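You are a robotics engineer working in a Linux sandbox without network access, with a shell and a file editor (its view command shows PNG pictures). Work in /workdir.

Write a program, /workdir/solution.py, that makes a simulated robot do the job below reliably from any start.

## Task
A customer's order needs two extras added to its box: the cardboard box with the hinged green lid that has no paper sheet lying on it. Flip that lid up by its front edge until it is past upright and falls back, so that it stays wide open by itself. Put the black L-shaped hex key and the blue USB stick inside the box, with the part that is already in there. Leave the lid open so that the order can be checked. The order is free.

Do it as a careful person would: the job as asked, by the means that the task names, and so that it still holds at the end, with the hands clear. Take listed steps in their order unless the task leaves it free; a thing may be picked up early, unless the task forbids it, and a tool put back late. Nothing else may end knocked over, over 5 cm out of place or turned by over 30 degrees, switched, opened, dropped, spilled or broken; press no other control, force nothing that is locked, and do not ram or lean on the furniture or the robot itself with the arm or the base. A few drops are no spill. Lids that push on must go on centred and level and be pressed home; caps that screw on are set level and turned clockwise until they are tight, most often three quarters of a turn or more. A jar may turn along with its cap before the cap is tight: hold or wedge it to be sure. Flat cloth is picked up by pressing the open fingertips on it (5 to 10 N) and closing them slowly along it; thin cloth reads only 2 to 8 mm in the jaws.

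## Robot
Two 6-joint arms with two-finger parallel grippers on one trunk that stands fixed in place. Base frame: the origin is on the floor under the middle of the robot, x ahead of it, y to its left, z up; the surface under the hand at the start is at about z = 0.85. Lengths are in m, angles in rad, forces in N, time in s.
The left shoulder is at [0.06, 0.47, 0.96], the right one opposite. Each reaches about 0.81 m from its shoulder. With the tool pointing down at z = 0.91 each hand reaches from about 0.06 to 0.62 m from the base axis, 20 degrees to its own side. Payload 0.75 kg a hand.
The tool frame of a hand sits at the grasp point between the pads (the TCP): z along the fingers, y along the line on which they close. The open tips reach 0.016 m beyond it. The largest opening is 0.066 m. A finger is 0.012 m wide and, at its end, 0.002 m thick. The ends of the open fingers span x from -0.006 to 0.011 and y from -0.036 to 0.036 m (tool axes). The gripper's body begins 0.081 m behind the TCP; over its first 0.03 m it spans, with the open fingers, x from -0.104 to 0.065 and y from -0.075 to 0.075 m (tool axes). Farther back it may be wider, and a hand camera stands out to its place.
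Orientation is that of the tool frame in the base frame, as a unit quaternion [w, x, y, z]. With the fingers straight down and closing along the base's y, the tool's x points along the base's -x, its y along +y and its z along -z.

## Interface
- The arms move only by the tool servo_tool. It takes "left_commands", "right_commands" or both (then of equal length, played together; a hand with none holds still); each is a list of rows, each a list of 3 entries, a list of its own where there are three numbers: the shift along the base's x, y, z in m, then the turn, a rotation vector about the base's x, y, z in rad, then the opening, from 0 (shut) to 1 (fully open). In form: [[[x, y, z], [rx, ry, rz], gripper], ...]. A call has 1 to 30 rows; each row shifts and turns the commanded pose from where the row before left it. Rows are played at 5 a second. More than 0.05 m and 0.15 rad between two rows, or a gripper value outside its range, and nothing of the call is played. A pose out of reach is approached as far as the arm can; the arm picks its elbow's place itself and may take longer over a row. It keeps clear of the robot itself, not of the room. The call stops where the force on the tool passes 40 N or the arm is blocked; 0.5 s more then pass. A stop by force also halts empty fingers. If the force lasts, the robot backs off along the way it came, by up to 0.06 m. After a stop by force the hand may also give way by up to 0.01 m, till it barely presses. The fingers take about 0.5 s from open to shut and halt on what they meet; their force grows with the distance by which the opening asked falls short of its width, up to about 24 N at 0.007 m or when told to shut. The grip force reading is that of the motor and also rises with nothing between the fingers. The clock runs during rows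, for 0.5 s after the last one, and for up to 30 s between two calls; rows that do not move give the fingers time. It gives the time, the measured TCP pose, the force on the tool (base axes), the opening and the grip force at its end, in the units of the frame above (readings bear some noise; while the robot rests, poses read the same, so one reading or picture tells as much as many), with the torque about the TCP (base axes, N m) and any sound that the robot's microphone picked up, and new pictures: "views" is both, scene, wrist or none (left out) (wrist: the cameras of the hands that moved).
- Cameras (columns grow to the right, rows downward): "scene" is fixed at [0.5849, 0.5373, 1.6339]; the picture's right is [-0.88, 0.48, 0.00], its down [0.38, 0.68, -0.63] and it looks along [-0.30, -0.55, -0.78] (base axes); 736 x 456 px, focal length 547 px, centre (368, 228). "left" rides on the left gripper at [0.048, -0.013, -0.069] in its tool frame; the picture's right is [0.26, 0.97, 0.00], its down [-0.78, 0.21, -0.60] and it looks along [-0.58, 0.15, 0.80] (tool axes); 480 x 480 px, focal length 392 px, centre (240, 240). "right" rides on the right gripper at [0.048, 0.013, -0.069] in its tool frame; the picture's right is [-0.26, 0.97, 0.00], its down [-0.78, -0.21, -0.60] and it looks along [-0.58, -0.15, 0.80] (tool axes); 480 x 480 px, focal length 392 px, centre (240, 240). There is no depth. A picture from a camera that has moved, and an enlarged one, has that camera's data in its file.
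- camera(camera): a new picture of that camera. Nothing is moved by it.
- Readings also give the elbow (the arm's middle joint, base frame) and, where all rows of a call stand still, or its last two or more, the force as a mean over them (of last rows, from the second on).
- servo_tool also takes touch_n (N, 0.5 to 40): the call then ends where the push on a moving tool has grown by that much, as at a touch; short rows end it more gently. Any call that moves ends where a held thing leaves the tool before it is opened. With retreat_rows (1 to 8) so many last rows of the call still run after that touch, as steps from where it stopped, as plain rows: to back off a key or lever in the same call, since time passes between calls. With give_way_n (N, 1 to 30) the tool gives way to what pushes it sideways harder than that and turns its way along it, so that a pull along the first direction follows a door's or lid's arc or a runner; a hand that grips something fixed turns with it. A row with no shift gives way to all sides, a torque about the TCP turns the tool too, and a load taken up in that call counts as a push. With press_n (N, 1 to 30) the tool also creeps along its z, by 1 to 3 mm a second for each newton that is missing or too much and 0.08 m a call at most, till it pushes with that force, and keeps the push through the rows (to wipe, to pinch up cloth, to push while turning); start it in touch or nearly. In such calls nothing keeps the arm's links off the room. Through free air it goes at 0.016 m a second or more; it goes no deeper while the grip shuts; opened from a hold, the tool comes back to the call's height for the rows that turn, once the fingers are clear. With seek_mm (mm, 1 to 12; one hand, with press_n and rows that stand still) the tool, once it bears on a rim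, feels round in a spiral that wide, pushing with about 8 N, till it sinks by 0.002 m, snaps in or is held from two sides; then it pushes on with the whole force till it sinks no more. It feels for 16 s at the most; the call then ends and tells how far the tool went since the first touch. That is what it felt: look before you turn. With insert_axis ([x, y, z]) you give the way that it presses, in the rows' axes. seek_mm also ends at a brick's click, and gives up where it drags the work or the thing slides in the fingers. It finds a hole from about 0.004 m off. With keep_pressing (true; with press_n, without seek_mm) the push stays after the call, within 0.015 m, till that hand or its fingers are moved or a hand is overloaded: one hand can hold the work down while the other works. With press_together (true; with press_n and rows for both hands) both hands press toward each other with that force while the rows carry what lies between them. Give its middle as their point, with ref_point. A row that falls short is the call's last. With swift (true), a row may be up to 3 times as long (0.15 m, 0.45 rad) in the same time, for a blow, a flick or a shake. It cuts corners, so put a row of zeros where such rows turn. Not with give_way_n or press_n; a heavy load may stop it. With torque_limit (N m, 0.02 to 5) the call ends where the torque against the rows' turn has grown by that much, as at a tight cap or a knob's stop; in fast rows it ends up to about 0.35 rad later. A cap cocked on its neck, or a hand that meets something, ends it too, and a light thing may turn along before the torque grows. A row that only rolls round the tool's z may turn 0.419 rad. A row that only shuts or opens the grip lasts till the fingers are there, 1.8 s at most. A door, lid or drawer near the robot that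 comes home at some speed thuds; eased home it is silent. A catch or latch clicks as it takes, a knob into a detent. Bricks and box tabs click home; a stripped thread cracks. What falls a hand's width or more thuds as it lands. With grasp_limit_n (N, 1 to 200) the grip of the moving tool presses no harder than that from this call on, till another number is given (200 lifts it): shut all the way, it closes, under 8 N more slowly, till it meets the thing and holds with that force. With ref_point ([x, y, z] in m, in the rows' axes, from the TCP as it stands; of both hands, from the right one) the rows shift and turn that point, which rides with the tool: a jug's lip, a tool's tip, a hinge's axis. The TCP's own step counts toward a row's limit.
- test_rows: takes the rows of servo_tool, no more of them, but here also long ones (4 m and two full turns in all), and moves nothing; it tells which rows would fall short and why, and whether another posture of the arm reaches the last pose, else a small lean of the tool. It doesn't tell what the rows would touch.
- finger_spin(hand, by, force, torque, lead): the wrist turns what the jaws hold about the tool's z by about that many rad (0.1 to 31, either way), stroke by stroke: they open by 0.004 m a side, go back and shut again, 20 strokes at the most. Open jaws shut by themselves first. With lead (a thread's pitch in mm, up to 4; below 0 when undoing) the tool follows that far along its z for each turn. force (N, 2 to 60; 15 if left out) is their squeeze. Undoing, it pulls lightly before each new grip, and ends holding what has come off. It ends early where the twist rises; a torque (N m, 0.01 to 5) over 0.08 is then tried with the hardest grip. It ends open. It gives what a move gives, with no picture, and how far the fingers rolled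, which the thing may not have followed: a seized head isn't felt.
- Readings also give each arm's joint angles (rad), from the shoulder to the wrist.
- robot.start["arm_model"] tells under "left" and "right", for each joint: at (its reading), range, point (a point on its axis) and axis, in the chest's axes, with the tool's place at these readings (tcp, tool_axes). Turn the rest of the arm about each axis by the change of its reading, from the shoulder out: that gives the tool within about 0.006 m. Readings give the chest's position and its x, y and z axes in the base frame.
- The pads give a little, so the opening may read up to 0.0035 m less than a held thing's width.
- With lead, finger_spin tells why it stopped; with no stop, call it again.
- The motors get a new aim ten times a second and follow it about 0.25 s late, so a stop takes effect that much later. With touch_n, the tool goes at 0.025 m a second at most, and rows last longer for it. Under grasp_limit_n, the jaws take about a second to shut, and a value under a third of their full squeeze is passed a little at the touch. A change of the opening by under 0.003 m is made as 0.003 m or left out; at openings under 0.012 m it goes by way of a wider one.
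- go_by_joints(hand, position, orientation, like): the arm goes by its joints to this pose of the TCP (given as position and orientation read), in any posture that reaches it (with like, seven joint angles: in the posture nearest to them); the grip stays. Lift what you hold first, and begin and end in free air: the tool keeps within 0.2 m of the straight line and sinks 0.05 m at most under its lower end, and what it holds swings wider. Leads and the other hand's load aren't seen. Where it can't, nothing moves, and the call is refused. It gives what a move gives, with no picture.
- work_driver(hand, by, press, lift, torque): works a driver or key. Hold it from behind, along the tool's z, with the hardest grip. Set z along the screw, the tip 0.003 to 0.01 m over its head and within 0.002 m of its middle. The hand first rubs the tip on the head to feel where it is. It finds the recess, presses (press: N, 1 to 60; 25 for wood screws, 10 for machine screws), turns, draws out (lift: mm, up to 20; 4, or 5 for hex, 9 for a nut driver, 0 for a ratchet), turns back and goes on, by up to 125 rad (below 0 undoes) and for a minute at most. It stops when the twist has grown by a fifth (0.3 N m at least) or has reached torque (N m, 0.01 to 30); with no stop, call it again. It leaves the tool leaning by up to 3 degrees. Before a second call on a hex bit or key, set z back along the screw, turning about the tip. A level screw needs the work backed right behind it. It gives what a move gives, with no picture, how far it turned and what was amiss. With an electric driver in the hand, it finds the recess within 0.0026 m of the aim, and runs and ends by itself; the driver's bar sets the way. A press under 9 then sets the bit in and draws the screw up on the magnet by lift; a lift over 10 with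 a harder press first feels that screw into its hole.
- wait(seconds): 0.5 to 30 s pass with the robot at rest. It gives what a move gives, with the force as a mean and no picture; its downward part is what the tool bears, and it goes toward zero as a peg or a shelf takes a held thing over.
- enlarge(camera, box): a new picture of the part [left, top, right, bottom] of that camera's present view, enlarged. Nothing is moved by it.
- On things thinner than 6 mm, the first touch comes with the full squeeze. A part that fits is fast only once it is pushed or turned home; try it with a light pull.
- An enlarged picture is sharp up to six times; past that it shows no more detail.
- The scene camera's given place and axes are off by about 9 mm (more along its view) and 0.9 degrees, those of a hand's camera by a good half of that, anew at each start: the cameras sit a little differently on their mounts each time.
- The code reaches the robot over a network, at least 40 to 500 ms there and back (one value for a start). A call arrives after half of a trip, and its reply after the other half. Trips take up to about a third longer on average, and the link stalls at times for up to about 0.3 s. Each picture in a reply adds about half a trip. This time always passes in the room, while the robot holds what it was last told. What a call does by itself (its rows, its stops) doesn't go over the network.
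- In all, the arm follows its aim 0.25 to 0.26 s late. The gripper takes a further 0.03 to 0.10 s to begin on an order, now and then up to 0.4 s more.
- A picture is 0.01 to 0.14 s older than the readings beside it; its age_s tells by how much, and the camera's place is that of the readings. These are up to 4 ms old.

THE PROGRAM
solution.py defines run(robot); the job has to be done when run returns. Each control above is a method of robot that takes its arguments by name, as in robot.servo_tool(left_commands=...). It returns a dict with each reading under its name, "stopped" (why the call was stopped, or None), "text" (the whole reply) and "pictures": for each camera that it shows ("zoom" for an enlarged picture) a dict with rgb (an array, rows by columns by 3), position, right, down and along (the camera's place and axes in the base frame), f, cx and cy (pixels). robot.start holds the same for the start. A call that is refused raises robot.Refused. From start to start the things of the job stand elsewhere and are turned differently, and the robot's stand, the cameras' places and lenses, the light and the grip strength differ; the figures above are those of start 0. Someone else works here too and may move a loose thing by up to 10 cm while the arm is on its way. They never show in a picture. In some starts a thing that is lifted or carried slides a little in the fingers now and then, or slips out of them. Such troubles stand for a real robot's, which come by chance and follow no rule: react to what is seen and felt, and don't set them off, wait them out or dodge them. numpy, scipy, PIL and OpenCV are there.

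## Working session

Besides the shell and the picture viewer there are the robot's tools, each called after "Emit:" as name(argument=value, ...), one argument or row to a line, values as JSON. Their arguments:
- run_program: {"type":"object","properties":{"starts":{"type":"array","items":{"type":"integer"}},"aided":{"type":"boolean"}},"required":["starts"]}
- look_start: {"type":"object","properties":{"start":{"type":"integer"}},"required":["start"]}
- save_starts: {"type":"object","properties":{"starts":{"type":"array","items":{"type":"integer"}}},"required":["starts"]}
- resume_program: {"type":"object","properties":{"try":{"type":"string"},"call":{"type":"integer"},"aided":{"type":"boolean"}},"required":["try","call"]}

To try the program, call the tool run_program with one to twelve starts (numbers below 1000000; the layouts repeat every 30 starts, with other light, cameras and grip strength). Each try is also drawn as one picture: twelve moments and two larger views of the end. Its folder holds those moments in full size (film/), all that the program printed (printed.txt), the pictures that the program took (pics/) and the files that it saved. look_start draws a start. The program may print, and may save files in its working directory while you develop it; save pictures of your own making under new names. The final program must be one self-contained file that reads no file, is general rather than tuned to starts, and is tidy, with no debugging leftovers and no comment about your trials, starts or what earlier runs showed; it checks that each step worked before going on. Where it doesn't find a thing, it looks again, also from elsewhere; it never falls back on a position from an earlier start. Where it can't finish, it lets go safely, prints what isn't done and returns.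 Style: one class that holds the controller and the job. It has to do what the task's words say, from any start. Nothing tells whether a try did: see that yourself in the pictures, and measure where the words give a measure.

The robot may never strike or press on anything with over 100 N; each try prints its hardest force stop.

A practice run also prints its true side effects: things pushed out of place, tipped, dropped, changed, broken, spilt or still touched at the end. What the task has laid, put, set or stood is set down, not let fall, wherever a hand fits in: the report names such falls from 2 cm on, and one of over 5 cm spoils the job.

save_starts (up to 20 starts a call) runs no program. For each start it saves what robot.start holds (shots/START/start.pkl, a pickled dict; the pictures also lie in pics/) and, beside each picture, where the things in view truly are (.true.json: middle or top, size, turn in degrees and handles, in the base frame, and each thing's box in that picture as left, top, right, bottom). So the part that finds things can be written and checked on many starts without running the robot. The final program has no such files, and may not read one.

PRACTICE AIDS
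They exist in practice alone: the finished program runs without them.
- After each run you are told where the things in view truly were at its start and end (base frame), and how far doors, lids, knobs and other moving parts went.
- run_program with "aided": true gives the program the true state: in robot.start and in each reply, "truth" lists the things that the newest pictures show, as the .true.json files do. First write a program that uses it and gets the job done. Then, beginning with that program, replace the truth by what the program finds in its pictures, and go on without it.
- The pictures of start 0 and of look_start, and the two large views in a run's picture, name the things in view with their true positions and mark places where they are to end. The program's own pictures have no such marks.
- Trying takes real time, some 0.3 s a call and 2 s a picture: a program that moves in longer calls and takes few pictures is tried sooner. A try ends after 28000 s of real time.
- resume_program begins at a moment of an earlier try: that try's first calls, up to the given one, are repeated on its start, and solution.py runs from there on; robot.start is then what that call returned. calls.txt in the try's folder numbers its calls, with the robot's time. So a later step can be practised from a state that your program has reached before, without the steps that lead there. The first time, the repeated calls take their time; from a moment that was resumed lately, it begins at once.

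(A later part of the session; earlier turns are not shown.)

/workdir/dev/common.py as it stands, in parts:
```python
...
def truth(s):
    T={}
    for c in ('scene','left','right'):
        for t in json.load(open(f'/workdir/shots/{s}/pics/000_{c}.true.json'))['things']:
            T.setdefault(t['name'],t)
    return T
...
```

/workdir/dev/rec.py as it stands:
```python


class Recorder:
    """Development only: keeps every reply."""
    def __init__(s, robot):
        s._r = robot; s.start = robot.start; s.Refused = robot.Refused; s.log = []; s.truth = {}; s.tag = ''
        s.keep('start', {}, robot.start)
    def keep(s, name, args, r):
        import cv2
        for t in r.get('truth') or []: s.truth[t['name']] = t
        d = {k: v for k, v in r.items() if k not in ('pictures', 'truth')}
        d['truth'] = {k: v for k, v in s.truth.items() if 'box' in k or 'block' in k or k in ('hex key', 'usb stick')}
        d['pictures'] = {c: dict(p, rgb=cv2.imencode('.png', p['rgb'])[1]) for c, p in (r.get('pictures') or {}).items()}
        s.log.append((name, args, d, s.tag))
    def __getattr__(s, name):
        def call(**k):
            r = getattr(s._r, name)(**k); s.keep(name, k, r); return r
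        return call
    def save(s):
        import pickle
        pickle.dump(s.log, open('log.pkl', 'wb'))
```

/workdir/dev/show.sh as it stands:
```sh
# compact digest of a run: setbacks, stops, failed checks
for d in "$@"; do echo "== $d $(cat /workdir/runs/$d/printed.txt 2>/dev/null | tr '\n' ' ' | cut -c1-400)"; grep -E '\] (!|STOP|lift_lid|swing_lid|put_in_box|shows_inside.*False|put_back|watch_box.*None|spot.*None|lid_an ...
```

Emit:
run_program(
  starts=[10,11,12,13,14,15,16,17,18,19],
  aided=true,
)

```text
start 10: the program ran to its end; ended at 147 s after 102 calls; force stops 0; side effects: none; picture: runs/016_start10/film.png
truly, at the start (base frame, m): large stock box lid middle [0.306, 0.0, 0.91], turned to -0.0 degrees (shut 0.0, open 165.0); hex key middle [0.348, 0.198, 0.852], turned -81.0 degrees; usb stick middle [0.405, -0.181, 0.854], turned 122.0 degrees; large stock box middle [0.31, 0.0, 0.88], turned -90.0 degrees; rubber stamp middle [0.48, -0.14, 0.889], turned -82.0 degrees; kitchen scale tare button middle [0.477, -0.029, 0.869], slid to -0.0 (shut 0.0, open 0.002); pen middle [0.54, 0.17, 0.855], turned -10.0 degrees; ink pad middle [0.54, -0.24, 0.858], turned -94.0 degrees; kitchen scale middle [0.56, 0.03, 0.859], turned -87.0 degrees; demo flyer middle [0.335, 0.42, 0.85], its own corners [[0.25, 0.323, 0.85], [0.398, 0.308, 0.85], [0.42, 0.517, 0.85], [0.272, 0.532, 0.85]], 100% lying open; grey laptop right key middle [0.575, 0.323, 0.873], slid to -0.0 (shut 0.0, open 0.002); grey laptop down key middle [0.575, 0.341, 0.873], slid to -0.0 (shut 0.0, open 0.002); grey laptop end key middle [0.592, 0.323, 0.873], slid to -0.0 (shut 0.0, open 0.002)
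truly, at the end (base frame, m): large stock box lid middle [0.43, 0.001, 0.932], turned to 161.5 degrees (shut 0.0, open 165.0); hex key middle [0.336, 0.009, 0.89], turned -92.0 degrees; large stock box top [0.319, 0.0, 0.852], turned -89.0 degrees; usb stick middle [0.296, -0.004, 0.892], turned 90.0 degrees; demo flyer middle [0.335, 0.42, 0.85], its own corners [[0.25, 0.323, 0.85], [0.398, 0.308, 0.85], [0.42, 0.517, 0.85], [0.272, 0.532, 0.85]], 100% lying open; index card middle [0.48, -0.42, 0.851], turned -85.0 degrees; rubber stamp middle [0.48, -0.14, 0.889], turned -82.0 degrees; ink pad middle [0.54, -0.24, 0.858], turned -94.0 degrees; grey laptop right key middle [0.575, 0.323, 0.873], slid to -0.0 (shut 0.0, open 0.002); grey laptop down key middle [0.575, 0.341, 0.873], slid to -0.0 (shut 0.0, open 0.002); grey laptop up key middle [0.574, 0.359, 0.873], slid to -0.0 (shut 0.0, open 0.002); grey laptop left key middle [0.574, 0.377, 0.873], slid to -0.0 (shut 0.0, open 0.002); large guide block middle [0.32, 0.0, 0.87], turned -88.0 degrees; large stock box middle [0.319, 0.0, 0.88], turned -89.0 degrees; grey laptop ctrl key middle [0.574, 0.394, 0.873], slid to -0.0 (shut 0.0, open 0.002); pen middle [0.54, 0.17, 0.855], turned -10.0 degrees
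truly, parts that move: large stock box lid turns from 0 (shut) to 165 (open) degrees: -0 at the start, -0 to 161.5 on the way, 161.5 at the end; kitchen scale tare button slides from 0 (shut) to 2 (open) mm: -0 at the start, -0 to -0 on the way, -0 at the end; grey laptop right key slides from 0 (shut) to 2 (open) mm: -0 at the start, -0 to -0 on the way, -0 at the end; grey laptop down key slides from 0 (shut) to 2 (open) mm: -0 at the start, -0 to -0 on the way, -0 at the end; grey laptop end key slides from 0 (shut) to 2 (open) mm: -0 at the start, -0 to -0 on the way, -0 at the end; grey laptop alt key slides from 0 (shut) to 2 (open) mm: -0 at the start, -0 to -0 on the way, -0 at the end; grey laptop ctrl key slides from 0 (shut) to 2 (open) mm: -0 at the start, -0 to -0 on the way, -0 at the end; grey laptop left key slides from 0 (shut) to 2 (open) mm: -0 at the start, -0 to -0 on the way, -0 at the end

start 11: the program ran to its end; ended at 164 s after 100 calls; force stops 1, the hardest at 40 N; side effects: none; picture: runs/016_start11/film.png
truly, at the start (base frame, m): large stock box lid middle [0.356, 0.05, 0.91], turned to -0.0 degrees (shut 0.0, open 165.0); hex key middle [0.41, 0.275, 0.852], turned 161.0 degrees; usb stick middle [0.368, -0.281, 0.854], turned -26.0 degrees; large stock box middle [0.36, 0.05, 0.88], turned -90.0 degrees; rubber stamp middle [0.53, -0.09, 0.889], turned -82.0 degrees; kitchen scale tare button middle [0.527, 0.02, 0.869], slid to -0.0 (shut 0.0, open 0.002); pen middle [0.59, 0.22, 0.855], turned -10.0 degrees; demo flyer middle [0.385, 0.47, 0.85], its own corners [[0.301, 0.373, 0.85], [0.448, 0.358, 0.85], [0.47, 0.567, 0.85], [0.322, 0.582, 0.85]], 100% lying open; kitchen scale middle [0.61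, 0.08, 0.859], turned -87.0 degrees; ink pad middle [0.59, -0.19, 0.858], turned -94.0 degrees; grey laptop right key middle [0.625, 0.373, 0.873], slid to -0.0 (shut 0.0, open 0.002)
truly, at the end (base frame, m): large stock box lid middle [0.477, 0.045, 0.929], turned to 164.3 degrees (shut 0.0, open 165.0); hex key middle [0.38, 0.061, 0.89], turned -93.0 degrees; large stock box top [0.365, 0.048, 0.852], turned -92.0 degrees; usb stick middle [0.337, 0.029, 0.892], turned -91.0 degrees; demo flyer middle [0.385, 0.47, 0.85], its own corners [[0.301, 0.373, 0.85], [0.448, 0.358, 0.85], [0.47, 0.567, 0.85], [0.322, 0.582, 0.85]], 100% lying open; index card middle [0.53, -0.37, 0.851], turned -85.0 degrees; rubber stamp middle [0.53, -0.09, 0.889], turned -82.0 degrees; ink pad middle [0.59, -0.19, 0.858], turned -94.0 degrees; water bottle middle [0.54, -0.51, 0.956], turned -70.0 degrees; grey laptop right key middle [0.625, 0.373, 0.873], slid to -0.0 (shut 0.0, open 0.002); grey laptop down key middle [0.625, 0.391, 0.873], slid to -0.0 (shut 0.0, open 0.002); grey laptop up key middle [0.624, 0.409, 0.873], slid to -0.0 (shut 0.0, open 0.002); large stock box middle [0.365, 0.048, 0.88], turned -92.0 degrees; large guide block middle [0.365, 0.049, 0.87], turned -89.0 degrees; grey laptop left key middle [0.624, 0.426, 0.873], slid to -0.0 (shut 0.0, open 0.002); pen middle [0.59, 0.22, 0.855], turned -10.0 degrees
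truly, parts that move: large stock box lid turns from 0 (shut) to 165 (open) degrees: -0 at the start, -0 to 164.3 on the way, 164.3 at the end; kitchen scale tare button slides from 0 (shut) to 2 (open) mm: -0 at the start, -0 to -0 on the way, -0 at the end; grey laptop right key slides from 0 (shut) to 2 (open) mm: -0 at the start, -0 to -0 on the way, -0 at the end; grey laptop up key slides from 0 (shut) to 2 (open) mm: -0 at the start, -0 to -0 on the way, -0 at the end; grey laptop down key slides from 0 (shut) to 2 (open) mm: -0 at the start, -0 to -0 on the way, -0 at the end; grey laptop left key slides from 0 (shut) to 2 (open) mm: -0 at the start, -0 to -0 on the way, -0 at the end; grey laptop ctrl key slides from 0 (shut) to 2 (open) mm: -0 at the start, -0 to -0 on the way, -0 at the end; grey laptop alt key slides from 0 (shut) to 2 (open) mm: -0 at the start, -0 to -0 on the way, -0 at the end

start 12: the program ran to its end; ended at 141 s after 88 calls; force stops 0; side effects: none; picture: runs/016_start12/film.png
truly, at the start (base frame, m): large stock box lid middle [0.356, 0.05, 0.91], turned to -0.0 degrees (shut 0.0, open 165.0); hex key middle [0.401, 0.25, 0.852], turned -168.0 degrees; usb stick middle [0.367, -0.251, 0.854], turned 96.0 degrees; large stock box middle [0.36, 0.05, 0.88], turned -90.0 degrees; rubber stamp middle [0.53, -0.09, 0.889], turned -82.0 degrees; kitchen scale tare button middle [0.527, 0.021, 0.869], slid to -0.0 (shut 0.0, open 0.002); pen middle [0.59, 0.22, 0.855], turned -10.0 degrees; kitchen scale middle [0.61, 0.08, 0.859], turned -87.0 degrees; ink pad middle [0.59, -0.19, 0.858], turned -94.0 degrees; demo flyer middle [0.385, 0.47, 0.85], its own corners [[0.3, 0.373, 0.85], [0.448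, 0.358, 0.85], [0.47, 0.567, 0.85], [0.322, 0.582, 0.85]], 100% lying open; grey laptop right key middle [0.625, 0.373, 0.873], slid to -0.0 (shut 0.0, open 0.002)
truly, at the end (base frame, m): large stock box lid middle [0.481, 0.045, 0.93], turned to 163.4 degrees (shut 0.0, open 165.0); hex key middle [0.39, 0.062, 0.89], turned -80.0 degrees; large stock box top [0.369, 0.05, 0.852], turned -93.0 degrees; usb stick middle [0.349, 0.047, 0.892], turned 85.0 degrees; demo flyer middle [0.385, 0.47, 0.85], its own corners [[0.3, 0.373, 0.85], [0.448, 0.358, 0.85], [0.47, 0.567, 0.85], [0.322, 0.582, 0.85]], 100% lying open; index card middle [0.53, -0.37, 0.851], turned -85.0 degrees; rubber stamp middle [0.53, -0.09, 0.889], turned -82.0 degrees; ink pad middle [0.59, -0.19, 0.858], turned -94.0 degrees; water bottle middle [0.54, -0.51, 0.956], turned -70.0 degrees; large guide block middle [0.369, 0.05, 0.87], turned -90.0 degrees; large stock box middle [0.369, 0.05, 0.88], turned -93.0 degrees; grey laptop right key middle [0.625, 0.373, 0.873], slid to -0.0 (shut 0.0, open 0.002); pen middle [0.59, 0.22, 0.855], turned -10.0 degrees; grey laptop end key middle [0.642, 0.373, 0.873], slid to -0.0 (shut 0.0, open 0.002); grey laptop shift key middle [0.642, 0.407, 0.873], slid to -0.0 (shut 0.0, open 0.002); grey laptop space key middle [0.623, 0.522, 0.873], slid to -0.0 (shut 0.0, open 0.002)
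truly, parts that move: large stock box lid turns from 0 (shut) to 165 (open) degrees: -0 at the start, -0 to 163.4 on the way, 163.4 at the end; kitchen scale tare button slides from 0 (shut) to 2 (open) mm: -0 at the start, -0 to -0 on the way, -0 at the end; grey laptop right key slides from 0 (shut) to 2 (open) mm: -0 at the start, -0 to -0 on the way, -0 at the end; grey laptop up key slides from 0 (shut) to 2 (open) mm: -0 at the start, -0 to -0 on the way, -0 at the end; grey laptop down key slides from 0 (shut) to 2 (open) mm: -0 at the start, -0 to -0 on the way, -0 at the end; grey laptop left key slides from 0 (shut) to 2 (open) mm: -0 at the start, -0 to -0 on the way, -0 at the end; grey laptop ctrl key slides from 0 (shut) to 2 (open) mm: -0 at the start, -0 to -0 on the way, -0 at the end; grey laptop alt key slides from 0 (shut) to 2 (open) mm: -0 at the start, -0 to -0 on the way, -0 at the end

start 13: the program ran to its end; ended at 124 s after 84 calls; force stops 0; side effects: none; picture: runs/016_start13/film.png
truly, at the start (base frame, m): large stock box lid middle [0.356, 0.05, 0.91], turned to -0.0 degrees (shut 0.0, open 165.0); hex key middle [0.321, 0.297, 0.852], turned -173.0 degrees; usb stick middle [0.381, -0.296, 0.854], turned -13.0 degrees; large stock box middle [0.36, 0.05, 0.88], turned -90.0 degrees; rubber stamp middle [0.53, -0.09, 0.889], turned -82.0 degrees; kitchen scale tare button middle [0.527, 0.02, 0.869], slid to -0.0 (shut 0.0, open 0.002); pen middle [0.59, 0.22, 0.855], turned -10.0 degrees; demo flyer middle [0.385, 0.47, 0.85], its own corners [[0.301, 0.373, 0.85], [0.448, 0.358, 0.85], [0.47, 0.567, 0.85], [0.322, 0.582, 0.85]], 100% lying open; ink pad middle [0.59, -0.19, 0.858], turned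 -94.0 degrees; kitchen scale middle [0.61, 0.08, 0.859], turned -87.0 degrees; grey laptop right key middle [0.625, 0.373, 0.873], slid to -0.0 (shut 0.0, open 0.002)
truly, at the end (base frame, m): large stock box lid middle [0.474, 0.05, 0.928], turned to 165.0 degrees (shut 0.0, open 165.0); hex key middle [0.38, 0.068, 0.89], turned -91.0 degrees; large stock box top [0.361, 0.05, 0.852], turned -90.0 degrees; usb stick middle [0.335, 0.03, 0.892], turned -91.0 degrees; demo flyer middle [0.385, 0.47, 0.85], its own corners [[0.301, 0.373, 0.85], [0.448, 0.358, 0.85], [0.47, 0.567, 0.85], [0.322, 0.582, 0.85]], 100% lying open; index card middle [0.53, -0.37, 0.851], turned -85.0 degrees; rubber stamp middle [0.53, -0.09, 0.889], turned -82.0 degrees; ink pad middle [0.59, -0.19, 0.858], turned -94.0 degrees; large guide block middle [0.361, 0.05, 0.87], turned -88.0 degrees; large stock box middle [0.361, 0.05, 0.88], turned -90.0 degrees; water bottle middle [0.54, -0.51, 0.956], turned -70.0 degrees; grey laptop right key middle [0.625, 0.373, 0.873], slid to -0.0 (shut 0.0, open 0.002); pen middle [0.59, 0.22, 0.855], turned -10.0 degrees; grey laptop shift key middle [0.642, 0.407, 0.873], slid to -0.0 (shut 0.0, open 0.002); kitchen scale tare button middle [0.527, 0.02, 0.869], slid to -0.0 (shut 0.0, open 0.002); grey laptop space key middle [0.623, 0.522, 0.873], slid to -0.0 (shut 0.0, open 0.002)
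truly, parts that move: large stock box lid turns from 0 (shut) to 165 (open) degrees: -0 at the start, -0 to 165 on the way, 165 at the end; kitchen scale tare button slides from 0 (shut) to 2 (open) mm: -0 at the start, -0 to -0 on the way, -0 at the end; grey laptop right key slides from 0 (shut) to 2 (open) mm: -0 at the start, -0 to -0 on the way, -0 at the end; grey laptop up key slides from 0 (shut) to 2 (open) mm: -0 at the start, -0 to -0 on the way, -0 at the end; grey laptop down key slides from 0 (shut) to 2 (open) mm: -0 at the start, -0 to -0 on the way, -0 at the end; grey laptop end key slides from 0 (shut) to 2 (open) mm: -0 at the start, -0 to -0 on the way, -0 at the end; grey laptop pgdn key slides from 0 (shut) to 2 (open) mm: -0 at the start, -0 to -0 on the way, -0 at the end; grey laptop shift key slides from 0 (shut) to 2 (open) mm: -0 at the start, -0 to -0 on the way, -0 at the end

start 14: the program ran to its end; ended at 151 s after 102 calls; force stops 0; side effects: none; picture: runs/016_start14/film.png
truly, at the start (base frame, m): large stock box lid middle [0.356, 0.05, 0.91], turned to -0.0 degrees (shut 0.0, open 165.0); hex key middle [0.312, 0.274, 0.852], turned -135.0 degrees; usb stick middle [0.42, -0.077, 0.854], turned 3.0 degrees; large stock box middle [0.36, 0.05, 0.88], turned -90.0 degrees; rubber stamp middle [0.53, -0.09, 0.889], turned -82.0 degrees; kitchen scale tare button middle [0.527, 0.021, 0.869], slid to -0.0 (shut 0.0, open 0.002); pen middle [0.59, 0.22, 0.855], turned -10.0 degrees; ink pad middle [0.59, -0.19, 0.858], turned -94.0 degrees; kitchen scale middle [0.61, 0.08, 0.859], turned -87.0 degrees; demo flyer middle [0.385, 0.47, 0.85], its own corners [[0.3, 0.373, 0.85], [0.448, 0.358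, 0.85], [0.47, 0.567, 0.85], [0.322, 0.582, 0.85]], 100% lying open
truly, at the end (base frame, m): large stock box lid middle [0.479, 0.049, 0.936], turned to 157.7 degrees (shut 0.0, open 165.0); hex key middle [0.396, 0.057, 0.889], turned -89.0 degrees; large stock box top [0.369, 0.049, 0.852], turned -90.0 degrees; usb stick middle [0.34, 0.048, 0.892], turned 92.0 degrees; demo flyer middle [0.385, 0.47, 0.85], its own corners [[0.3, 0.373, 0.85], [0.448, 0.358, 0.85], [0.47, 0.567, 0.85], [0.322, 0.582, 0.85]], 100% lying open; index card middle [0.53, -0.37, 0.851], turned -85.0 degrees; rubber stamp middle [0.53, -0.09, 0.889], turned -82.0 degrees; ink pad middle [0.59, -0.19, 0.858], turned -94.0 degrees; water bottle middle [0.54, -0.51, 0.956], turned -70.0 degrees; grey laptop right key middle [0.625, 0.373, 0.873], slid to -0.0 (shut 0.0, open 0.002); grey laptop down key middle [0.625, 0.391, 0.873], slid to -0.0 (shut 0.0, open 0.002); pen middle [0.59, 0.22, 0.855], turned -10.0 degrees; grey laptop end key middle [0.642, 0.373, 0.873], slid to -0.0 (shut 0.0, open 0.002); grey laptop shift key middle [0.642, 0.407, 0.873], slid to -0.0 (shut 0.0, open 0.002); large guide block middle [0.37, 0.049, 0.87], turned -88.0 degrees; large stock box middle [0.369, 0.049, 0.88], turned -90.0 degrees
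truly, parts that move: large stock box lid turns from 0 (shut) to 165 (open) degrees: -0 at the start, -0 to 157.7 on the way, 157.7 at the end; kitchen scale tare button slides from 0 (shut) to 2 (open) mm: -0 at the start, -0 to -0 on the way, -0 at the end; grey laptop up key slides from 0 (shut) to 2 (open) mm: -0 at the start, -0 to -0 on the way, -0 at the end; grey laptop down key slides from 0 (shut) to 2 (open) mm: -0 at the start, -0 to -0 on the way, -0 at the end; grey laptop right key slides from 0 (shut) to 2 (open) mm: -0 at the start, -0 to -0 on the way, -0 at the end; grey laptop left key slides from 0 (shut) to 2 (open) mm: -0 at the start, -0 to -0 on the way, -0 at the end; grey laptop end key slides from 0 (shut) to 2 (open) mm: -0 at the start, -0 to -0 on the way, -0 at the end; grey laptop shift key slides from 0 (shut) to 2 (open) mm: -0 at the start, -0 to -0 on the way, -0 at the end

start 15: the program ran to its end; ended at 128 s after 81 calls; force stops 0; side effects: none; picture: runs/016_start15/film.png
truly, at the start (base frame, m): large stock box lid middle [0.356, 0.1, 0.91], turned to -0.0 degrees (shut 0.0, open 165.0); hex key middle [0.336, 0.272, 0.852], turned 151.0 degrees; usb stick middle [0.428, -0.134, 0.854], turned 58.0 degrees; large stock box middle [0.36, 0.1, 0.88], turned -90.0 degrees; rubber stamp middle [0.53, -0.04, 0.889], turned -82.0 degrees; kitchen scale tare button middle [0.527, 0.071, 0.869], slid to -0.0 (shut 0.0, open 0.002); pen middle [0.59, 0.27, 0.855], turned -10.0 degrees; demo flyer middle [0.385, 0.52, 0.85], its own corners [[0.3, 0.423, 0.85], [0.448, 0.408, 0.85], [0.47, 0.617, 0.85], [0.322, 0.632, 0.85]], 100% lying open; ink pad middle [0.59, -0.14, 0.858], turned -94.0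 degrees; kitchen scale middle [0.61, 0.13, 0.859], turned -87.0 degrees; grey laptop right key middle [0.625, 0.423, 0.873], slid to -0.0 (shut 0.0, open 0.002); grey laptop down key middle [0.625, 0.441, 0.873], slid to -0.0 (shut 0.0, open 0.002); grey laptop end key middle [0.642, 0.423, 0.873], slid to -0.0 (shut 0.0, open 0.002); grey laptop up key middle [0.624, 0.459, 0.873], slid to -0.0 (shut 0.0, open 0.002); grey laptop left key middle [0.624, 0.477, 0.873], slid to -0.0 (shut 0.0, open 0.002); grey laptop pgdn key middle [0.66, 0.423, 0.873], slid to -0.0 (shut 0.0, open 0.002)
truly, at the end (base frame, m): large stock box lid middle [0.479, 0.094, 0.932], turned to 161.5 degrees (shut 0.0, open 165.0); hex key middle [0.384, 0.081, 0.89], turned 87.0 degrees; usb stick middle [0.344, 0.085, 0.892], turned -92.0 degrees; demo flyer middle [0.385, 0.52, 0.85], its own corners [[0.3, 0.423, 0.85], [0.448, 0.408, 0.85], [0.47, 0.617, 0.85], [0.322, 0.632, 0.85]], 100% lying open; index card middle [0.53, -0.32, 0.851], turned -85.0 degrees; rubber stamp middle [0.53, -0.04, 0.889], turned -82.0 degrees; ink pad middle [0.59, -0.14, 0.858], turned -94.0 degrees; water bottle middle [0.54, -0.46, 0.956], turned -70.0 degrees; large stock box middle [0.367, 0.1, 0.88], turned -93.0 degrees; large guide block middle [0.368, 0.1, 0.87], turned -91.0 degrees; pen middle [0.59, 0.27, 0.855], turned -10.0 degrees; grey laptop shift key middle [0.642, 0.457, 0.873], slid to -0.0 (shut 0.0, open 0.002); grey laptop space key middle [0.623, 0.572, 0.873], slid to -0.0 (shut 0.0, open 0.002); grey laptop enter key middle [0.66, 0.452, 0.873], slid to -0.0 (shut 0.0, open 0.002); grey laptop middle [0.641, 0.539, 0.862], turned 1.0 degrees; kitchen scale tare button middle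 [0.527, 0.071, 0.869], slid to -0.0 (shut 0.0, open 0.002)
truly, parts that move: large stock box lid turns from 0 (shut) to 165 (open) degrees: -0 at the start, -0 to 161.5 on the way, 161.5 at the end; kitchen scale tare button slides from 0 (shut) to 2 (open) mm: -0 at the start, -0 to -0 on the way, -0 at the end; grey laptop right key slides from 0 (shut) to 2 (open) mm: -0 at the start, -0 to -0 on the way, -0 at the end; grey laptop down key slides from 0 (shut) to 2 (open) mm: -0 at the start, -0 to -0 on the way, -0 at the end; grey laptop end key slides from 0 (shut) to 2 (open) mm: -0 at the start, -0 to -0 on the way, -0 at the end; grey laptop up key slides from 0 (shut) to 2 (open) mm: -0 at the start, -0 to -0 on the way, -0 at the end; grey laptop left key slides from 0 (shut) to 2 (open) mm: -0 at the start, -0 to -0 on the way, -0 at the end; grey laptop pgdn key slides from 0 (shut) to 2 (open) mm: -0 at the start, -0 to -0 on the way, -0 at the end

start 16: the program ran to its end; ended at 200 s after 136 calls; force stops 0; side effects: hex key on the floor; hex key was dropped, not set down; hex key was let fall 87 cm into its place; picture: runs/016_start16/film.png
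truly, at the start (base frame, m): large stock box lid middle [0.356, 0.1, 0.91], turned to -0.0 degrees (shut 0.0, open 165.0); hex key middle [0.294, 0.326, 0.852], turned -104.0 degrees; usb stick middle [0.325, -0.202, 0.854], turned -8.0 degrees; large stock box middle [0.36, 0.1, 0.88], turned -90.0 degrees; rubber stamp middle [0.53, -0.04, 0.889], turned -82.0 degrees; kitchen scale tare button middle [0.527, 0.071, 0.869], slid to -0.0 (shut 0.0, open 0.002); ink pad middle [0.59, -0.14, 0.858], turned -94.0 degrees; pen middle [0.59, 0.27, 0.855], turned -10.0 degrees; kitchen scale middle [0.61, 0.13, 0.859], turned -87.0 degrees; demo flyer middle [0.385, 0.52, 0.85], its own corners [[0.3, 0.423, 0.85], [0.448, 0.408, 0.85], [0.47, 0.617, 0.85], [0.322, 0.632, 0.85]], 100% lying open; index card middle [0.53, -0.32, 0.851], turned -85.0 degrees
truly, at the end (base frame, m): large stock box lid middle [0.479, 0.098, 0.929], turned to 164.6 degrees (shut 0.0, open 165.0); hex key middle [0.116, 0.403, 0.002], turned -29.0 degrees; large stock box top [0.366, 0.097, 0.852], turned -90.0 degrees; usb stick middle [0.338, 0.083, 0.892], turned -92.0 degrees; demo flyer middle [0.385, 0.52, 0.85], its own corners [[0.3, 0.423, 0.85], [0.448, 0.408, 0.85], [0.47, 0.617, 0.85], [0.322, 0.632, 0.85]], 100% lying open; index card middle [0.53, -0.32, 0.851], turned -85.0 degrees; rubber stamp middle [0.53, -0.04, 0.889], turned -82.0 degrees; ink pad middle [0.59, -0.14, 0.858], turned -94.0 degrees; water bottle middle [0.54, -0.46, 0.956], turned -70.0 degrees; grey laptop right key middle [0.625, 0.423, 0.873], slid to -0.0 (shut 0.0, open 0.002); pen middle [0.59, 0.27, 0.855], turned -10.0 degrees; large guide block middle [0.368, 0.098, 0.87], turned -87.0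 degrees; large stock box middle [0.366, 0.097, 0.88], turned -90.0 degrees; grey laptop end key middle [0.642, 0.423, 0.873], slid to -0.0 (shut 0.0, open 0.002); grey laptop shift key middle [0.642, 0.457, 0.873], slid to -0.0 (shut 0.0, open 0.002); grey laptop enter key middle [0.66, 0.452, 0.873], slid to -0.0 (shut 0.0, open 0.002)
truly, parts that move: large stock box lid turns from 0 (shut) to 165 (open) degrees: -0 at the start, -0 to 164.6 on the way, 164.6 at the end; kitchen scale tare button slides from 0 (shut) to 2 (open) mm: -0 at the start, -0 to -0 on the way, -0 at the end; grey laptop right key slides from 0 (shut) to 2 (open) mm: -0 at the start, -0 to -0 on the way, -0 at the end; grey laptop down key slides from 0 (shut) to 2 (open) mm: -0 at the start, -0 to -0 on the way, -0 at the end; grey laptop up key slides from 0 (shut) to 2 (open) mm: -0 at the start, -0 to -0 on the way, -0 at the end; grey laptop left key slides from 0 (shut) to 2 (open) mm: -0 at the start, -0 to -0 on the way, -0 at the end; grey laptop shift key slides from 0 (shut) to 2 (open) mm: -0 at the start, -0 to -0 on the way, -0 at the end; grey laptop pgup key slides from 0 (shut) to 2 (open) mm: -0 at the start, -0 to -0 on the way, -0 at the end
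Not done: putting the hex key into the box: the hex key was not found on the table and does not show in the box.

start 17: the program ran to its end; ended at 120 s after 82 calls; force stops 0; side effects: none; picture: runs/016_start17/film.png
truly, at the start (base frame, m): large stock box lid middle [0.306, 0.05, 0.91], turned to -0.0 degrees (shut 0.0, open 165.0); hex key middle [0.371, 0.258, 0.852], turned 169.0 degrees; usb stick middle [0.311, -0.13, 0.854], turned -112.0 degrees; large stock box middle [0.31, 0.05, 0.88], turned -90.0 degrees; rubber stamp middle [0.48, -0.09, 0.889], turned -82.0 degrees; kitchen scale tare button middle [0.477, 0.02, 0.869], slid to -0.0 (shut 0.0, open 0.002); pen middle [0.54, 0.22, 0.855], turned -10.0 degrees; ink pad middle [0.54, -0.19, 0.858], turned -94.0 degrees; kitchen scale middle [0.56, 0.08, 0.859], turned -87.0 degrees; demo flyer middle [0.335, 0.47, 0.85], its own corners [[0.251, 0.373, 0.85], [0.398, 0.358, 0.85], [0.42, 0.567, 0.85], [0.272, 0.582, 0.85]], 100% lying open; grey laptop right key middle [0.575, 0.373, 0.873], slid to -0.0 (shut 0.0, open 0.002); grey laptop down key middle [0.575, 0.391, 0.873], slid to -0.0 (shut 0.0, open 0.002); grey laptop end key middle [0.593, 0.373, 0.873], slid to -0.0 (shut 0.0, open 0.002); grey laptop up key middle [0.574, 0.409, 0.873], slid to -0.0 (shut 0.0, open 0.002); index card middle [0.48, -0.37, 0.851], turned -85.0 degrees; grey laptop pgdn key middle [0.61, 0.373, 0.873], slid to -0.0 (shut 0.0, open 0.002)
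truly, at the end (base frame, m): large stock box lid middle [0.433, 0.049, 0.93], turned to 163.3 degrees (shut 0.0, open 165.0); hex key middle [0.336, 0.034, 0.89], turned 90.0 degrees; large stock box top [0.321, 0.049, 0.852], turned -90.0 degrees; usb stick middle [0.299, 0.031, 0.892], turned -88.0 degrees; demo flyer middle [0.335, 0.47, 0.85], its own corners [[0.251, 0.373, 0.85], [0.398, 0.358, 0.85], [0.42, 0.567, 0.85], [0.272, 0.582, 0.85]], 100% lying open; index card middle [0.48, -0.37, 0.851], turned -85.0 degrees; rubber stamp middle [0.48, -0.09, 0.889], turned -82.0 degrees; ink pad middle [0.54, -0.19, 0.858], turned -94.0 degrees; water bottle middle [0.49, -0.51, 0.956], turned -70.0 degrees; grey laptop right key middle [0.575, 0.373, 0.873], slid to -0.0 (shut 0.0, open 0.002); large guide block middle [0.321, 0.049, 0.87], turned -88.0 degrees; large stock box middle [0.321, 0.049, 0.88], turned -90.0 degrees; pen middle [0.54, 0.22, 0.855], turned -10.0 degrees; grey laptop end key middle [0.593, 0.373, 0.873], slid to -0.0 (shut 0.0, open 0.002); grey laptop shift key middle [0.592, 0.407, 0.873], slid to -0.0 (shut 0.0, open 0.002); grey laptop pgdn key middle [0.61, 0.373, 0.873], slid to -0.0 (shut 0.0, open 0.002)
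truly, parts that move: large stock box lid turns from 0 (shut) to 165 (open) degrees: -0 at the start, -0 to 163.3 on the way, 163.3 at the end; kitchen scale tare button slides from 0 (shut) to 2 (open) mm: -0 at the start, -0 to -0 on the way, -0 at the end; grey laptop right key slides from 0 (shut) to 2 (open) mm: -0 at the start, -0 to -0 on the way, -0 at the end; grey laptop down key slides from 0 (shut) to 2 (open) mm: -0 at the start, -0 to -0 on the way, -0 at the end; grey laptop end key slides from 0 (shut) to 2 (open) mm: -0 at the start, -0 to -0 on the way, -0 at the end; grey laptop up key slides from 0 (shut) to 2 (open) mm: -0 at the start, -0 to -0 on the way, -0 at the end; grey laptop pgdn key slides from 0 (shut) to 2 (open) mm: -0 at the start, -0 to -0 on the way, -0 at the end; grey laptop left key slides from 0 (shut) to 2 (open) mm: -0 at the start, -0 to -0 on the way, -0 at the end

start 18: the program ran to its end; ended at 152 s after 106 calls; force stops 0; side effects: none; picture: runs/016_start18/film.png
truly, at the start (base frame, m): large stock box lid middle [0.306, 0.05, 0.91], turned to -0.0 degrees (shut 0.0, open 165.0); hex key middle [0.283, 0.289, 0.852], turned 18.0 degrees; usb stick middle [0.293, -0.12, 0.854], turned -137.0 degrees; large stock box middle [0.31, 0.05, 0.88], turned -90.0 degrees; rubber stamp middle [0.48, -0.09, 0.889], turned -82.0 degrees; kitchen scale tare button middle [0.477, 0.021, 0.869], slid to -0.0 (shut 0.0, open 0.002); pen middle [0.54, 0.22, 0.855], turned -10.0 degrees; ink pad middle [0.54, -0.19, 0.858], turned -94.0 degrees; kitchen scale middle [0.56, 0.08, 0.859], turned -87.0 degrees; demo flyer middle [0.335, 0.47, 0.85], its own corners [[0.25, 0.373, 0.85], [0.398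, 0.358, 0.85], [0.42, 0.567, 0.85], [0.272, 0.582, 0.85]], 100% lying open; grey laptop right key middle [0.575, 0.373, 0.873], slid to -0.0 (shut 0.0, open 0.002); grey laptop down key middle [0.575, 0.391, 0.873], slid to -0.0 (shut 0.0, open 0.002); grey laptop end key middle [0.592, 0.373, 0.873], slid to -0.0 (shut 0.0, open 0.002); grey laptop up key middle [0.574, 0.409, 0.873], slid to -0.0 (shut 0.0, open 0.002); grey laptop pgdn key middle [0.61, 0.373, 0.873], slid to -0.0 (shut 0.0, open 0.002)
truly, at the end (base frame, m): large stock box lid middle [0.437, 0.041, 0.929], turned to 164.3 degrees (shut 0.0, open 165.0); hex key middle [0.329, 0.038, 0.89], turned 84.0 degrees; usb stick middle [0.296, 0.037, 0.892], turned -97.0 degrees; demo flyer middle [0.335, 0.47, 0.85], its own corners [[0.25, 0.373, 0.85], [0.398, 0.358, 0.85], [0.42, 0.567, 0.85], [0.272, 0.582, 0.85]], 100% lying open; lid middle [0.49, -0.51, 1.06], turned -70.0 degrees; index card middle [0.48, -0.37, 0.851], turned -85.0 degrees; rubber stamp middle [0.48, -0.09, 0.889], turned -82.0 degrees; ink pad middle [0.54, -0.19, 0.858], turned -94.0 degrees; water bottle middle [0.49, -0.51, 0.956], turned -70.0 degrees; large guide block middle [0.325, 0.05, 0.87], turned -93.0 degrees; large stock box middle [0.325, 0.05, 0.88], turned -95.0 degrees; grey laptop right key middle [0.575, 0.373, 0.873], slid to -0.0 (shut 0.0, open 0.002); grey laptop down key middle [0.575, 0.391, 0.873], slid to -0.0 (shut 0.0, open 0.002); pen middle [0.54, 0.22, 0.855], turned -10.0 degrees; grey laptop end key middle [0.592, 0.373, 0.873], slid to -0.0 (shut 0.0, open 0.002); grey laptop shift key middle [0.592, 0.407, 0.873], slid to -0.0 (shut 0.0, open 0.002)
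truly, parts that move: large stock box lid turns from 0 (shut) to 165 (open) degrees: -0 at the start, -0 to 164.3 on the way, 164.3 at the end; kitchen scale tare button slides from 0 (shut) to 2 (open) mm: -0 at the start, -0 to -0 on the way, -0 at the end; grey laptop right key slides from 0 (shut) to 2 (open) mm: -0 at the start, -0 to -0 on the way, -0 at the end; grey laptop down key slides from 0 (shut) to 2 (open) mm: -0 at the start, -0 to -0 on the way, -0 at the end; grey laptop end key slides from 0 (shut) to 2 (open) mm: -0 at the start, -0 to -0 on the way, -0 at the end; grey laptop up key slides from 0 (shut) to 2 (open) mm: -0 at the start, -0 to -0 on the way, -0 at the end; grey laptop pgdn key slides from 0 (shut) to 2 (open) mm: -0 at the start, -0 to -0 on the way, -0 at the end; grey laptop left key slides from 0 (shut) to 2 (open) mm: -0 at the start, -0 to -0 on the way, -0 at the end

start 19: the program crashed; ended at 125 s after 87 calls; force stops 0; side effects: none; picture: runs/016_start19/film.png
truly, at the start (base frame, m): large stock box lid middle [0.356, 0.05, 0.91], turned to -0.0 degrees (shut 0.0, open 165.0); hex key middle [0.316, 0.196, 0.852], turned -88.0 degrees; usb stick middle [0.433, -0.224, 0.854], turned 73.0 degrees; large stock box middle [0.36, 0.05, 0.88], turned -90.0 degrees; rubber stamp middle [0.53, -0.09, 0.889], turned -82.0 degrees; kitchen scale tare button middle [0.527, 0.021, 0.869], slid to -0.0 (shut 0.0, open 0.002); ink pad middle [0.59, -0.19, 0.858], turned -94.0 degrees; pen middle [0.59, 0.22, 0.855], turned -10.0 degrees; kitchen scale middle [0.61, 0.08, 0.859], turned -87.0 degrees; demo flyer middle [0.385, 0.47, 0.85], its own corners [[0.3, 0.373, 0.85], [0.448, 0.358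, 0.85], [0.47, 0.567, 0.85], [0.322, 0.582, 0.85]], 100% lying open
truly, at the end (base frame, m): large stock box lid middle [0.481, 0.051, 0.932], turned to 161.6 degrees (shut 0.0, open 165.0); hex key middle [0.39, 0.057, 0.889], turned -90.0 degrees; large stock box top [0.37, 0.05, 0.852], turned -89.0 degrees; usb stick middle [0.469, -0.275, 0.854], turned 76.0 degrees; index card middle [0.53, -0.37, 0.851], turned -85.0 degrees; water bottle middle [0.54, -0.51, 0.956], turned -70.0 degrees; ink pad middle [0.59, -0.19, 0.858], turned -94.0 degrees; rubber stamp middle [0.53, -0.09, 0.889], turned -82.0 degrees; demo flyer middle [0.385, 0.47, 0.85], its own corners [[0.3, 0.373, 0.85], [0.448, 0.358, 0.85], [0.47, 0.567, 0.85], [0.322, 0.582, 0.85]], 100% lying open; pencil middle [0.773, -0.167, 0.927], turned -90.0 degrees; pencil middle [0.787, -0.167, 0.927], turned -90.0 degrees; kitchen scale tare button middle [0.527, 0.021, 0.869], slid to -0.0 (shut 0.0, open 0.002); pen pot middle [0.78, -0.15, 0.899], turned -90.0 degrees; grey laptop right key middle [0.625, 0.373, 0.873], slid to -0.0 (shut 0.0, open 0.002); grey laptop down key middle [0.625, 0.391, 0.873], slid to -0.0 (shut 0.0, open 0.002); grey laptop up key middle [0.624, 0.409, 0.873], slid to -0.0 (shut 0.0, open 0.002)
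truly, parts that move: large stock box lid turns from 0 (shut) to 165 (open) degrees: -0 at the start, -0 to 161.6 on the way, 161.6 at the end; kitchen scale tare button slides from 0 (shut) to 2 (open) mm: -0 at the start, -0 to -0 on the way, -0 at the end; grey laptop up key slides from 0 (shut) to 2 (open) mm: -0 at the start, -0 to -0 on the way, -0 at the end; grey laptop down key slides from 0 (shut) to 2 (open) mm: -0 at the start, -0 to -0 on the way, -0 at the end; grey laptop right key slides from 0 (shut) to 2 (open) mm: -0 at the start, -0 to -0 on the way, -0 at the end; grey laptop end key slides from 0 (shut) to 2 (open) mm: -0 at the start, -0 to -0 on the way, -0 at the end; grey laptop pgdn key slides from 0 (shut) to 2 (open) mm: -0 at the start, -0 to -0 on the way, -0 at the end; grey laptop shift key slides from 0 (shut) to 2 (open) mm: -0 at the start, -0 to -0 on the way, -0 at the end
Traceback (most recent call last):
  File "solution.py", line 950, in run
    try: Job(rb).run()
         ~~~~~~~~~~~^^
  File "solution.py", line 874, in run
    step()
    ~~~~^^
  File "solution.py", line 931, in g
    try: r = f(s, *a, **k)
             ~^^^^^^^^^^^^
  File "solution.py", line 845, in pack
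    place = self.locate(thing, partial(self.look_at_extra, thing, hand))
  File "solution.py", line 940, in g
    s.say(name, _fmt(a) if name not in _ENTER else '', '->', _fmt(r), extra, s.tr() if name in _ENTER else '')
                                                                             ~~~~^^
  File "solution.py", line 912, in tr
    if 'large stock box' in T: o += f" box{np.round(np.array(T['large stock box']['centre'][:2])*1e3)} lid {T['large stock box lid']['now']}"
                                                             ~~~~~~~~~~~~~~~~~~~~^^^^^^^^^^
KeyError: 'centre'
```

```bash
cd /workdir; python - <<'E'
s=open('dev/dbg.py').read()
s=s.replace("for t in","for t in")
open('dev/dbg.py','w').write(s)
s=open('dev/rec.py').read()
s=s.replace("for t in r.get('truth') or []: s.truth[t['name']] = t","for t in r.get('truth') or []:\n            if 'centre' in t: s.truth[t['name']] = t")
open('dev/rec.py','w').write(s)
E
sed -i 's/lid_angle.\*(None|> 0|1\[0-4\].\\.))/lid_angle.*-> (None|0|1[0-4].\\.))/' dev/show.sh; sed -i 's/lift_lid|swing_lid|put_in_box|//' dev/show.sh
bash dev/show.sh 016_start1{0,1,2,3,4,5,6,7,8,9} | cut -c1-140; grep -A14 '> pick (left' runs/016_start16/dbg.txt | head -24 | cut -c1-200
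```

```text
== 016_start10 
[66 101s] ! pick the USB stick is no longer where it was box[319 0.] lid 161.4 hex[336 9 890.] usb[373 -228 854.]
[72 109s] shows_inside (USB stick) -> False 
== 016_start11 
[33 55s] ! pick the hex key is no longer where it was box[366 49.] lid 163.7 hex[359 309 852.] usb[368 -281 854.]
[39 65s] shows_inside (hex key) -> False 
[54 84s] STOP stopped in row 1 (left hand): the force on the tool passed its limit at 40 N (the readings are from after the stop); the comma
== 016_start12 
== 016_start13 
== 016_start14 
[23 39s] lid_angle -> 0 
== 016_start15 
== 016_start16 Not done: putting the hex key into the box: the hex key was not found on the table and does not show in the box. 
[40 59s] STOP stopped in row 5 (left hand): the held thing left the tool; the commanded pose is now the measured one [-4 1.3 -2.9]
[40 59s] ! carry the hex key slipped out of the fingers box[368 98.] lid 164.2 hex[116 403 2.] usb[325 -202 854.]
[40 59s] ! put_in_box the hex key slipped out of the fingers box[368 98.] lid 164.2 hex[116 403 2.] usb[325 -202 854.]
[46 65s] shows_inside (hex key) -> False 
[49 67s] spot (view, hex key, [273.8 320.4 850 ]) -> None 
[51 69s] spot (view, hex key, [273.8 320.4 850 ]) -> None 
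[72 103s] spot (view, hex key, [522 -170 850.]) -> None 
[74 105s] spot (view, hex key, [522 -170 850.]) -> None 
[81 117s] spot (view, hex key, [400 518 850.]) -> None 
[83 119s] spot (view, hex key, [400 518 850.]) -> None 
[91 137s] ! locate the hex key was not found box[368 98.] lid 164.2 hex[116 403 2.] usb[325 -202 854.]
[101 150s] ! pick the USB stick is no longer where it was box[368 98.] lid 164.2 hex[116 403 2.] usb[381 -146 854.]
[107 159s] shows_inside (USB stick) -> False 
[110 163s] spot (view, USB stick, [318.2 -199.3 841.4]) -> None 
== 016_start17 
== 016_start18 
[64 99s] spot (view, USB stick, [502.5 225 850 ]) -> None 
[66 100s] spot (view, USB stick, [502.5 225 850 ]) -> None 
[70 107s] spot (view, USB stick, [502.5 225 850 ]) -> None 
[72 109s] spot (view, USB stick, [502.5 225 850 ]) -> None 
== 016_start19 Traceback (most recent call last):   File "<frozen runpy>", line 203, in _run_module_as_main   File "<frozen runpy>", line 88
[30 50s] spot (view, hex key, [370 502 850.]) -> None 
[32 52s] spot (view, hex key, [370 502 850.]) -> None 
[36 60s] spot (view, hex key, [370 502 850.]) -> None 
[38 62s] spot (view, hex key, [370 502 850.]) -> None 
[74 111s] ! pick the USB stick is no longer where it was box[370 50.] lid 161.6 hex[390 57 889.]t5 usb[469 -275 854.]
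[80 118s] shows_inside (USB stick) -> False 
[30 44s] > pick (left, hex key, <[275.4 321.6 849.6] yaw 255 tilt [1.2 2.4] s 0.93 h 0>, 0)
[30 44s] choose_grasp (left, hex key, <[275.4 321.6 849.6] yaw 255 tilt [1.2 2.4] s 0.93 h 0>, 0) -> (0.000, -1.831, R[   0.    -0.  -104.9])  
[33 48s] fit (view, hex key, <[275.4 321.6 849.6] yaw 255 tilt [1.2 2.4] s 0.93 h 0>) -> <[276.2 324.1 856.2] yaw 255 tilt [1.8 3.3] s 0.74 h 2>  
[36 52s] hold (left, 6) -> True tcp [275.4 319.1 869.2] gap 24.3 F [ 1.  -1.2  6.3] 
[37 54s] hold (left, 6) -> True tcp [275.8 319.3 866.1] gap 23.8 F [ 0.   0.1 16.7] 
[38 55s] hold (left, 6) -> True tcp [275.8 319.4 866.2] gap 23.8 F [ 2.1 -2.1 16.2] 
[38 55s] touch_down (left, 3) -> None tcp [275.8 319.4 866.2] gap 23.8 F [ 2.1 -2.1 16.2] 
[39 57s] hold (left, 4) -> True tcp [275.4 319.5 866.1] gap 4.7 F [ 1.1 -2.  17.1] 
[39 57s] pick  -> ns tcp [275.4 319.5 866.1] gap 4.7 F [ 1.1 -2.  17.1]  box[368.  98.] lid 164.2 hex[292. 326. 853.]t1 usb[ 325. -202.  854.]t0
[39 57s] > put_in_box (left, hex key, ns, <[360.1 112.  843.2] yaw 3 tilt [0.3 1.6] s 0.91 h 0>)
[39 57s] choose_berth (left, hex key, ns) -> ([365.3  93.  893.4], R[ -0.8  -2.1 -89.2])  
[40 59s] STOP stopped in row 5 (left hand): the held thing left the tool; the commanded pose is now the measured one [-4.   1.3 -2.9]
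[40 59s] ! carry the hex key slipped out of the fingers  box[368.  98.] lid 164.2 hex[116. 403.   2.]t0 usb[ 325. -202.  854.]t0
[40 59s] ! put_in_box the hex key slipped out of the fingers  box[368.  98.] lid 164.2 hex[116. 403.   2.]t0 usb[ 325. -202.  854.]t0
[41 60s] hold (left, 3) -> True tcp [274.2 320.9 933.6] gap 11.0 F [-0.5  1.4  0.3] 
```

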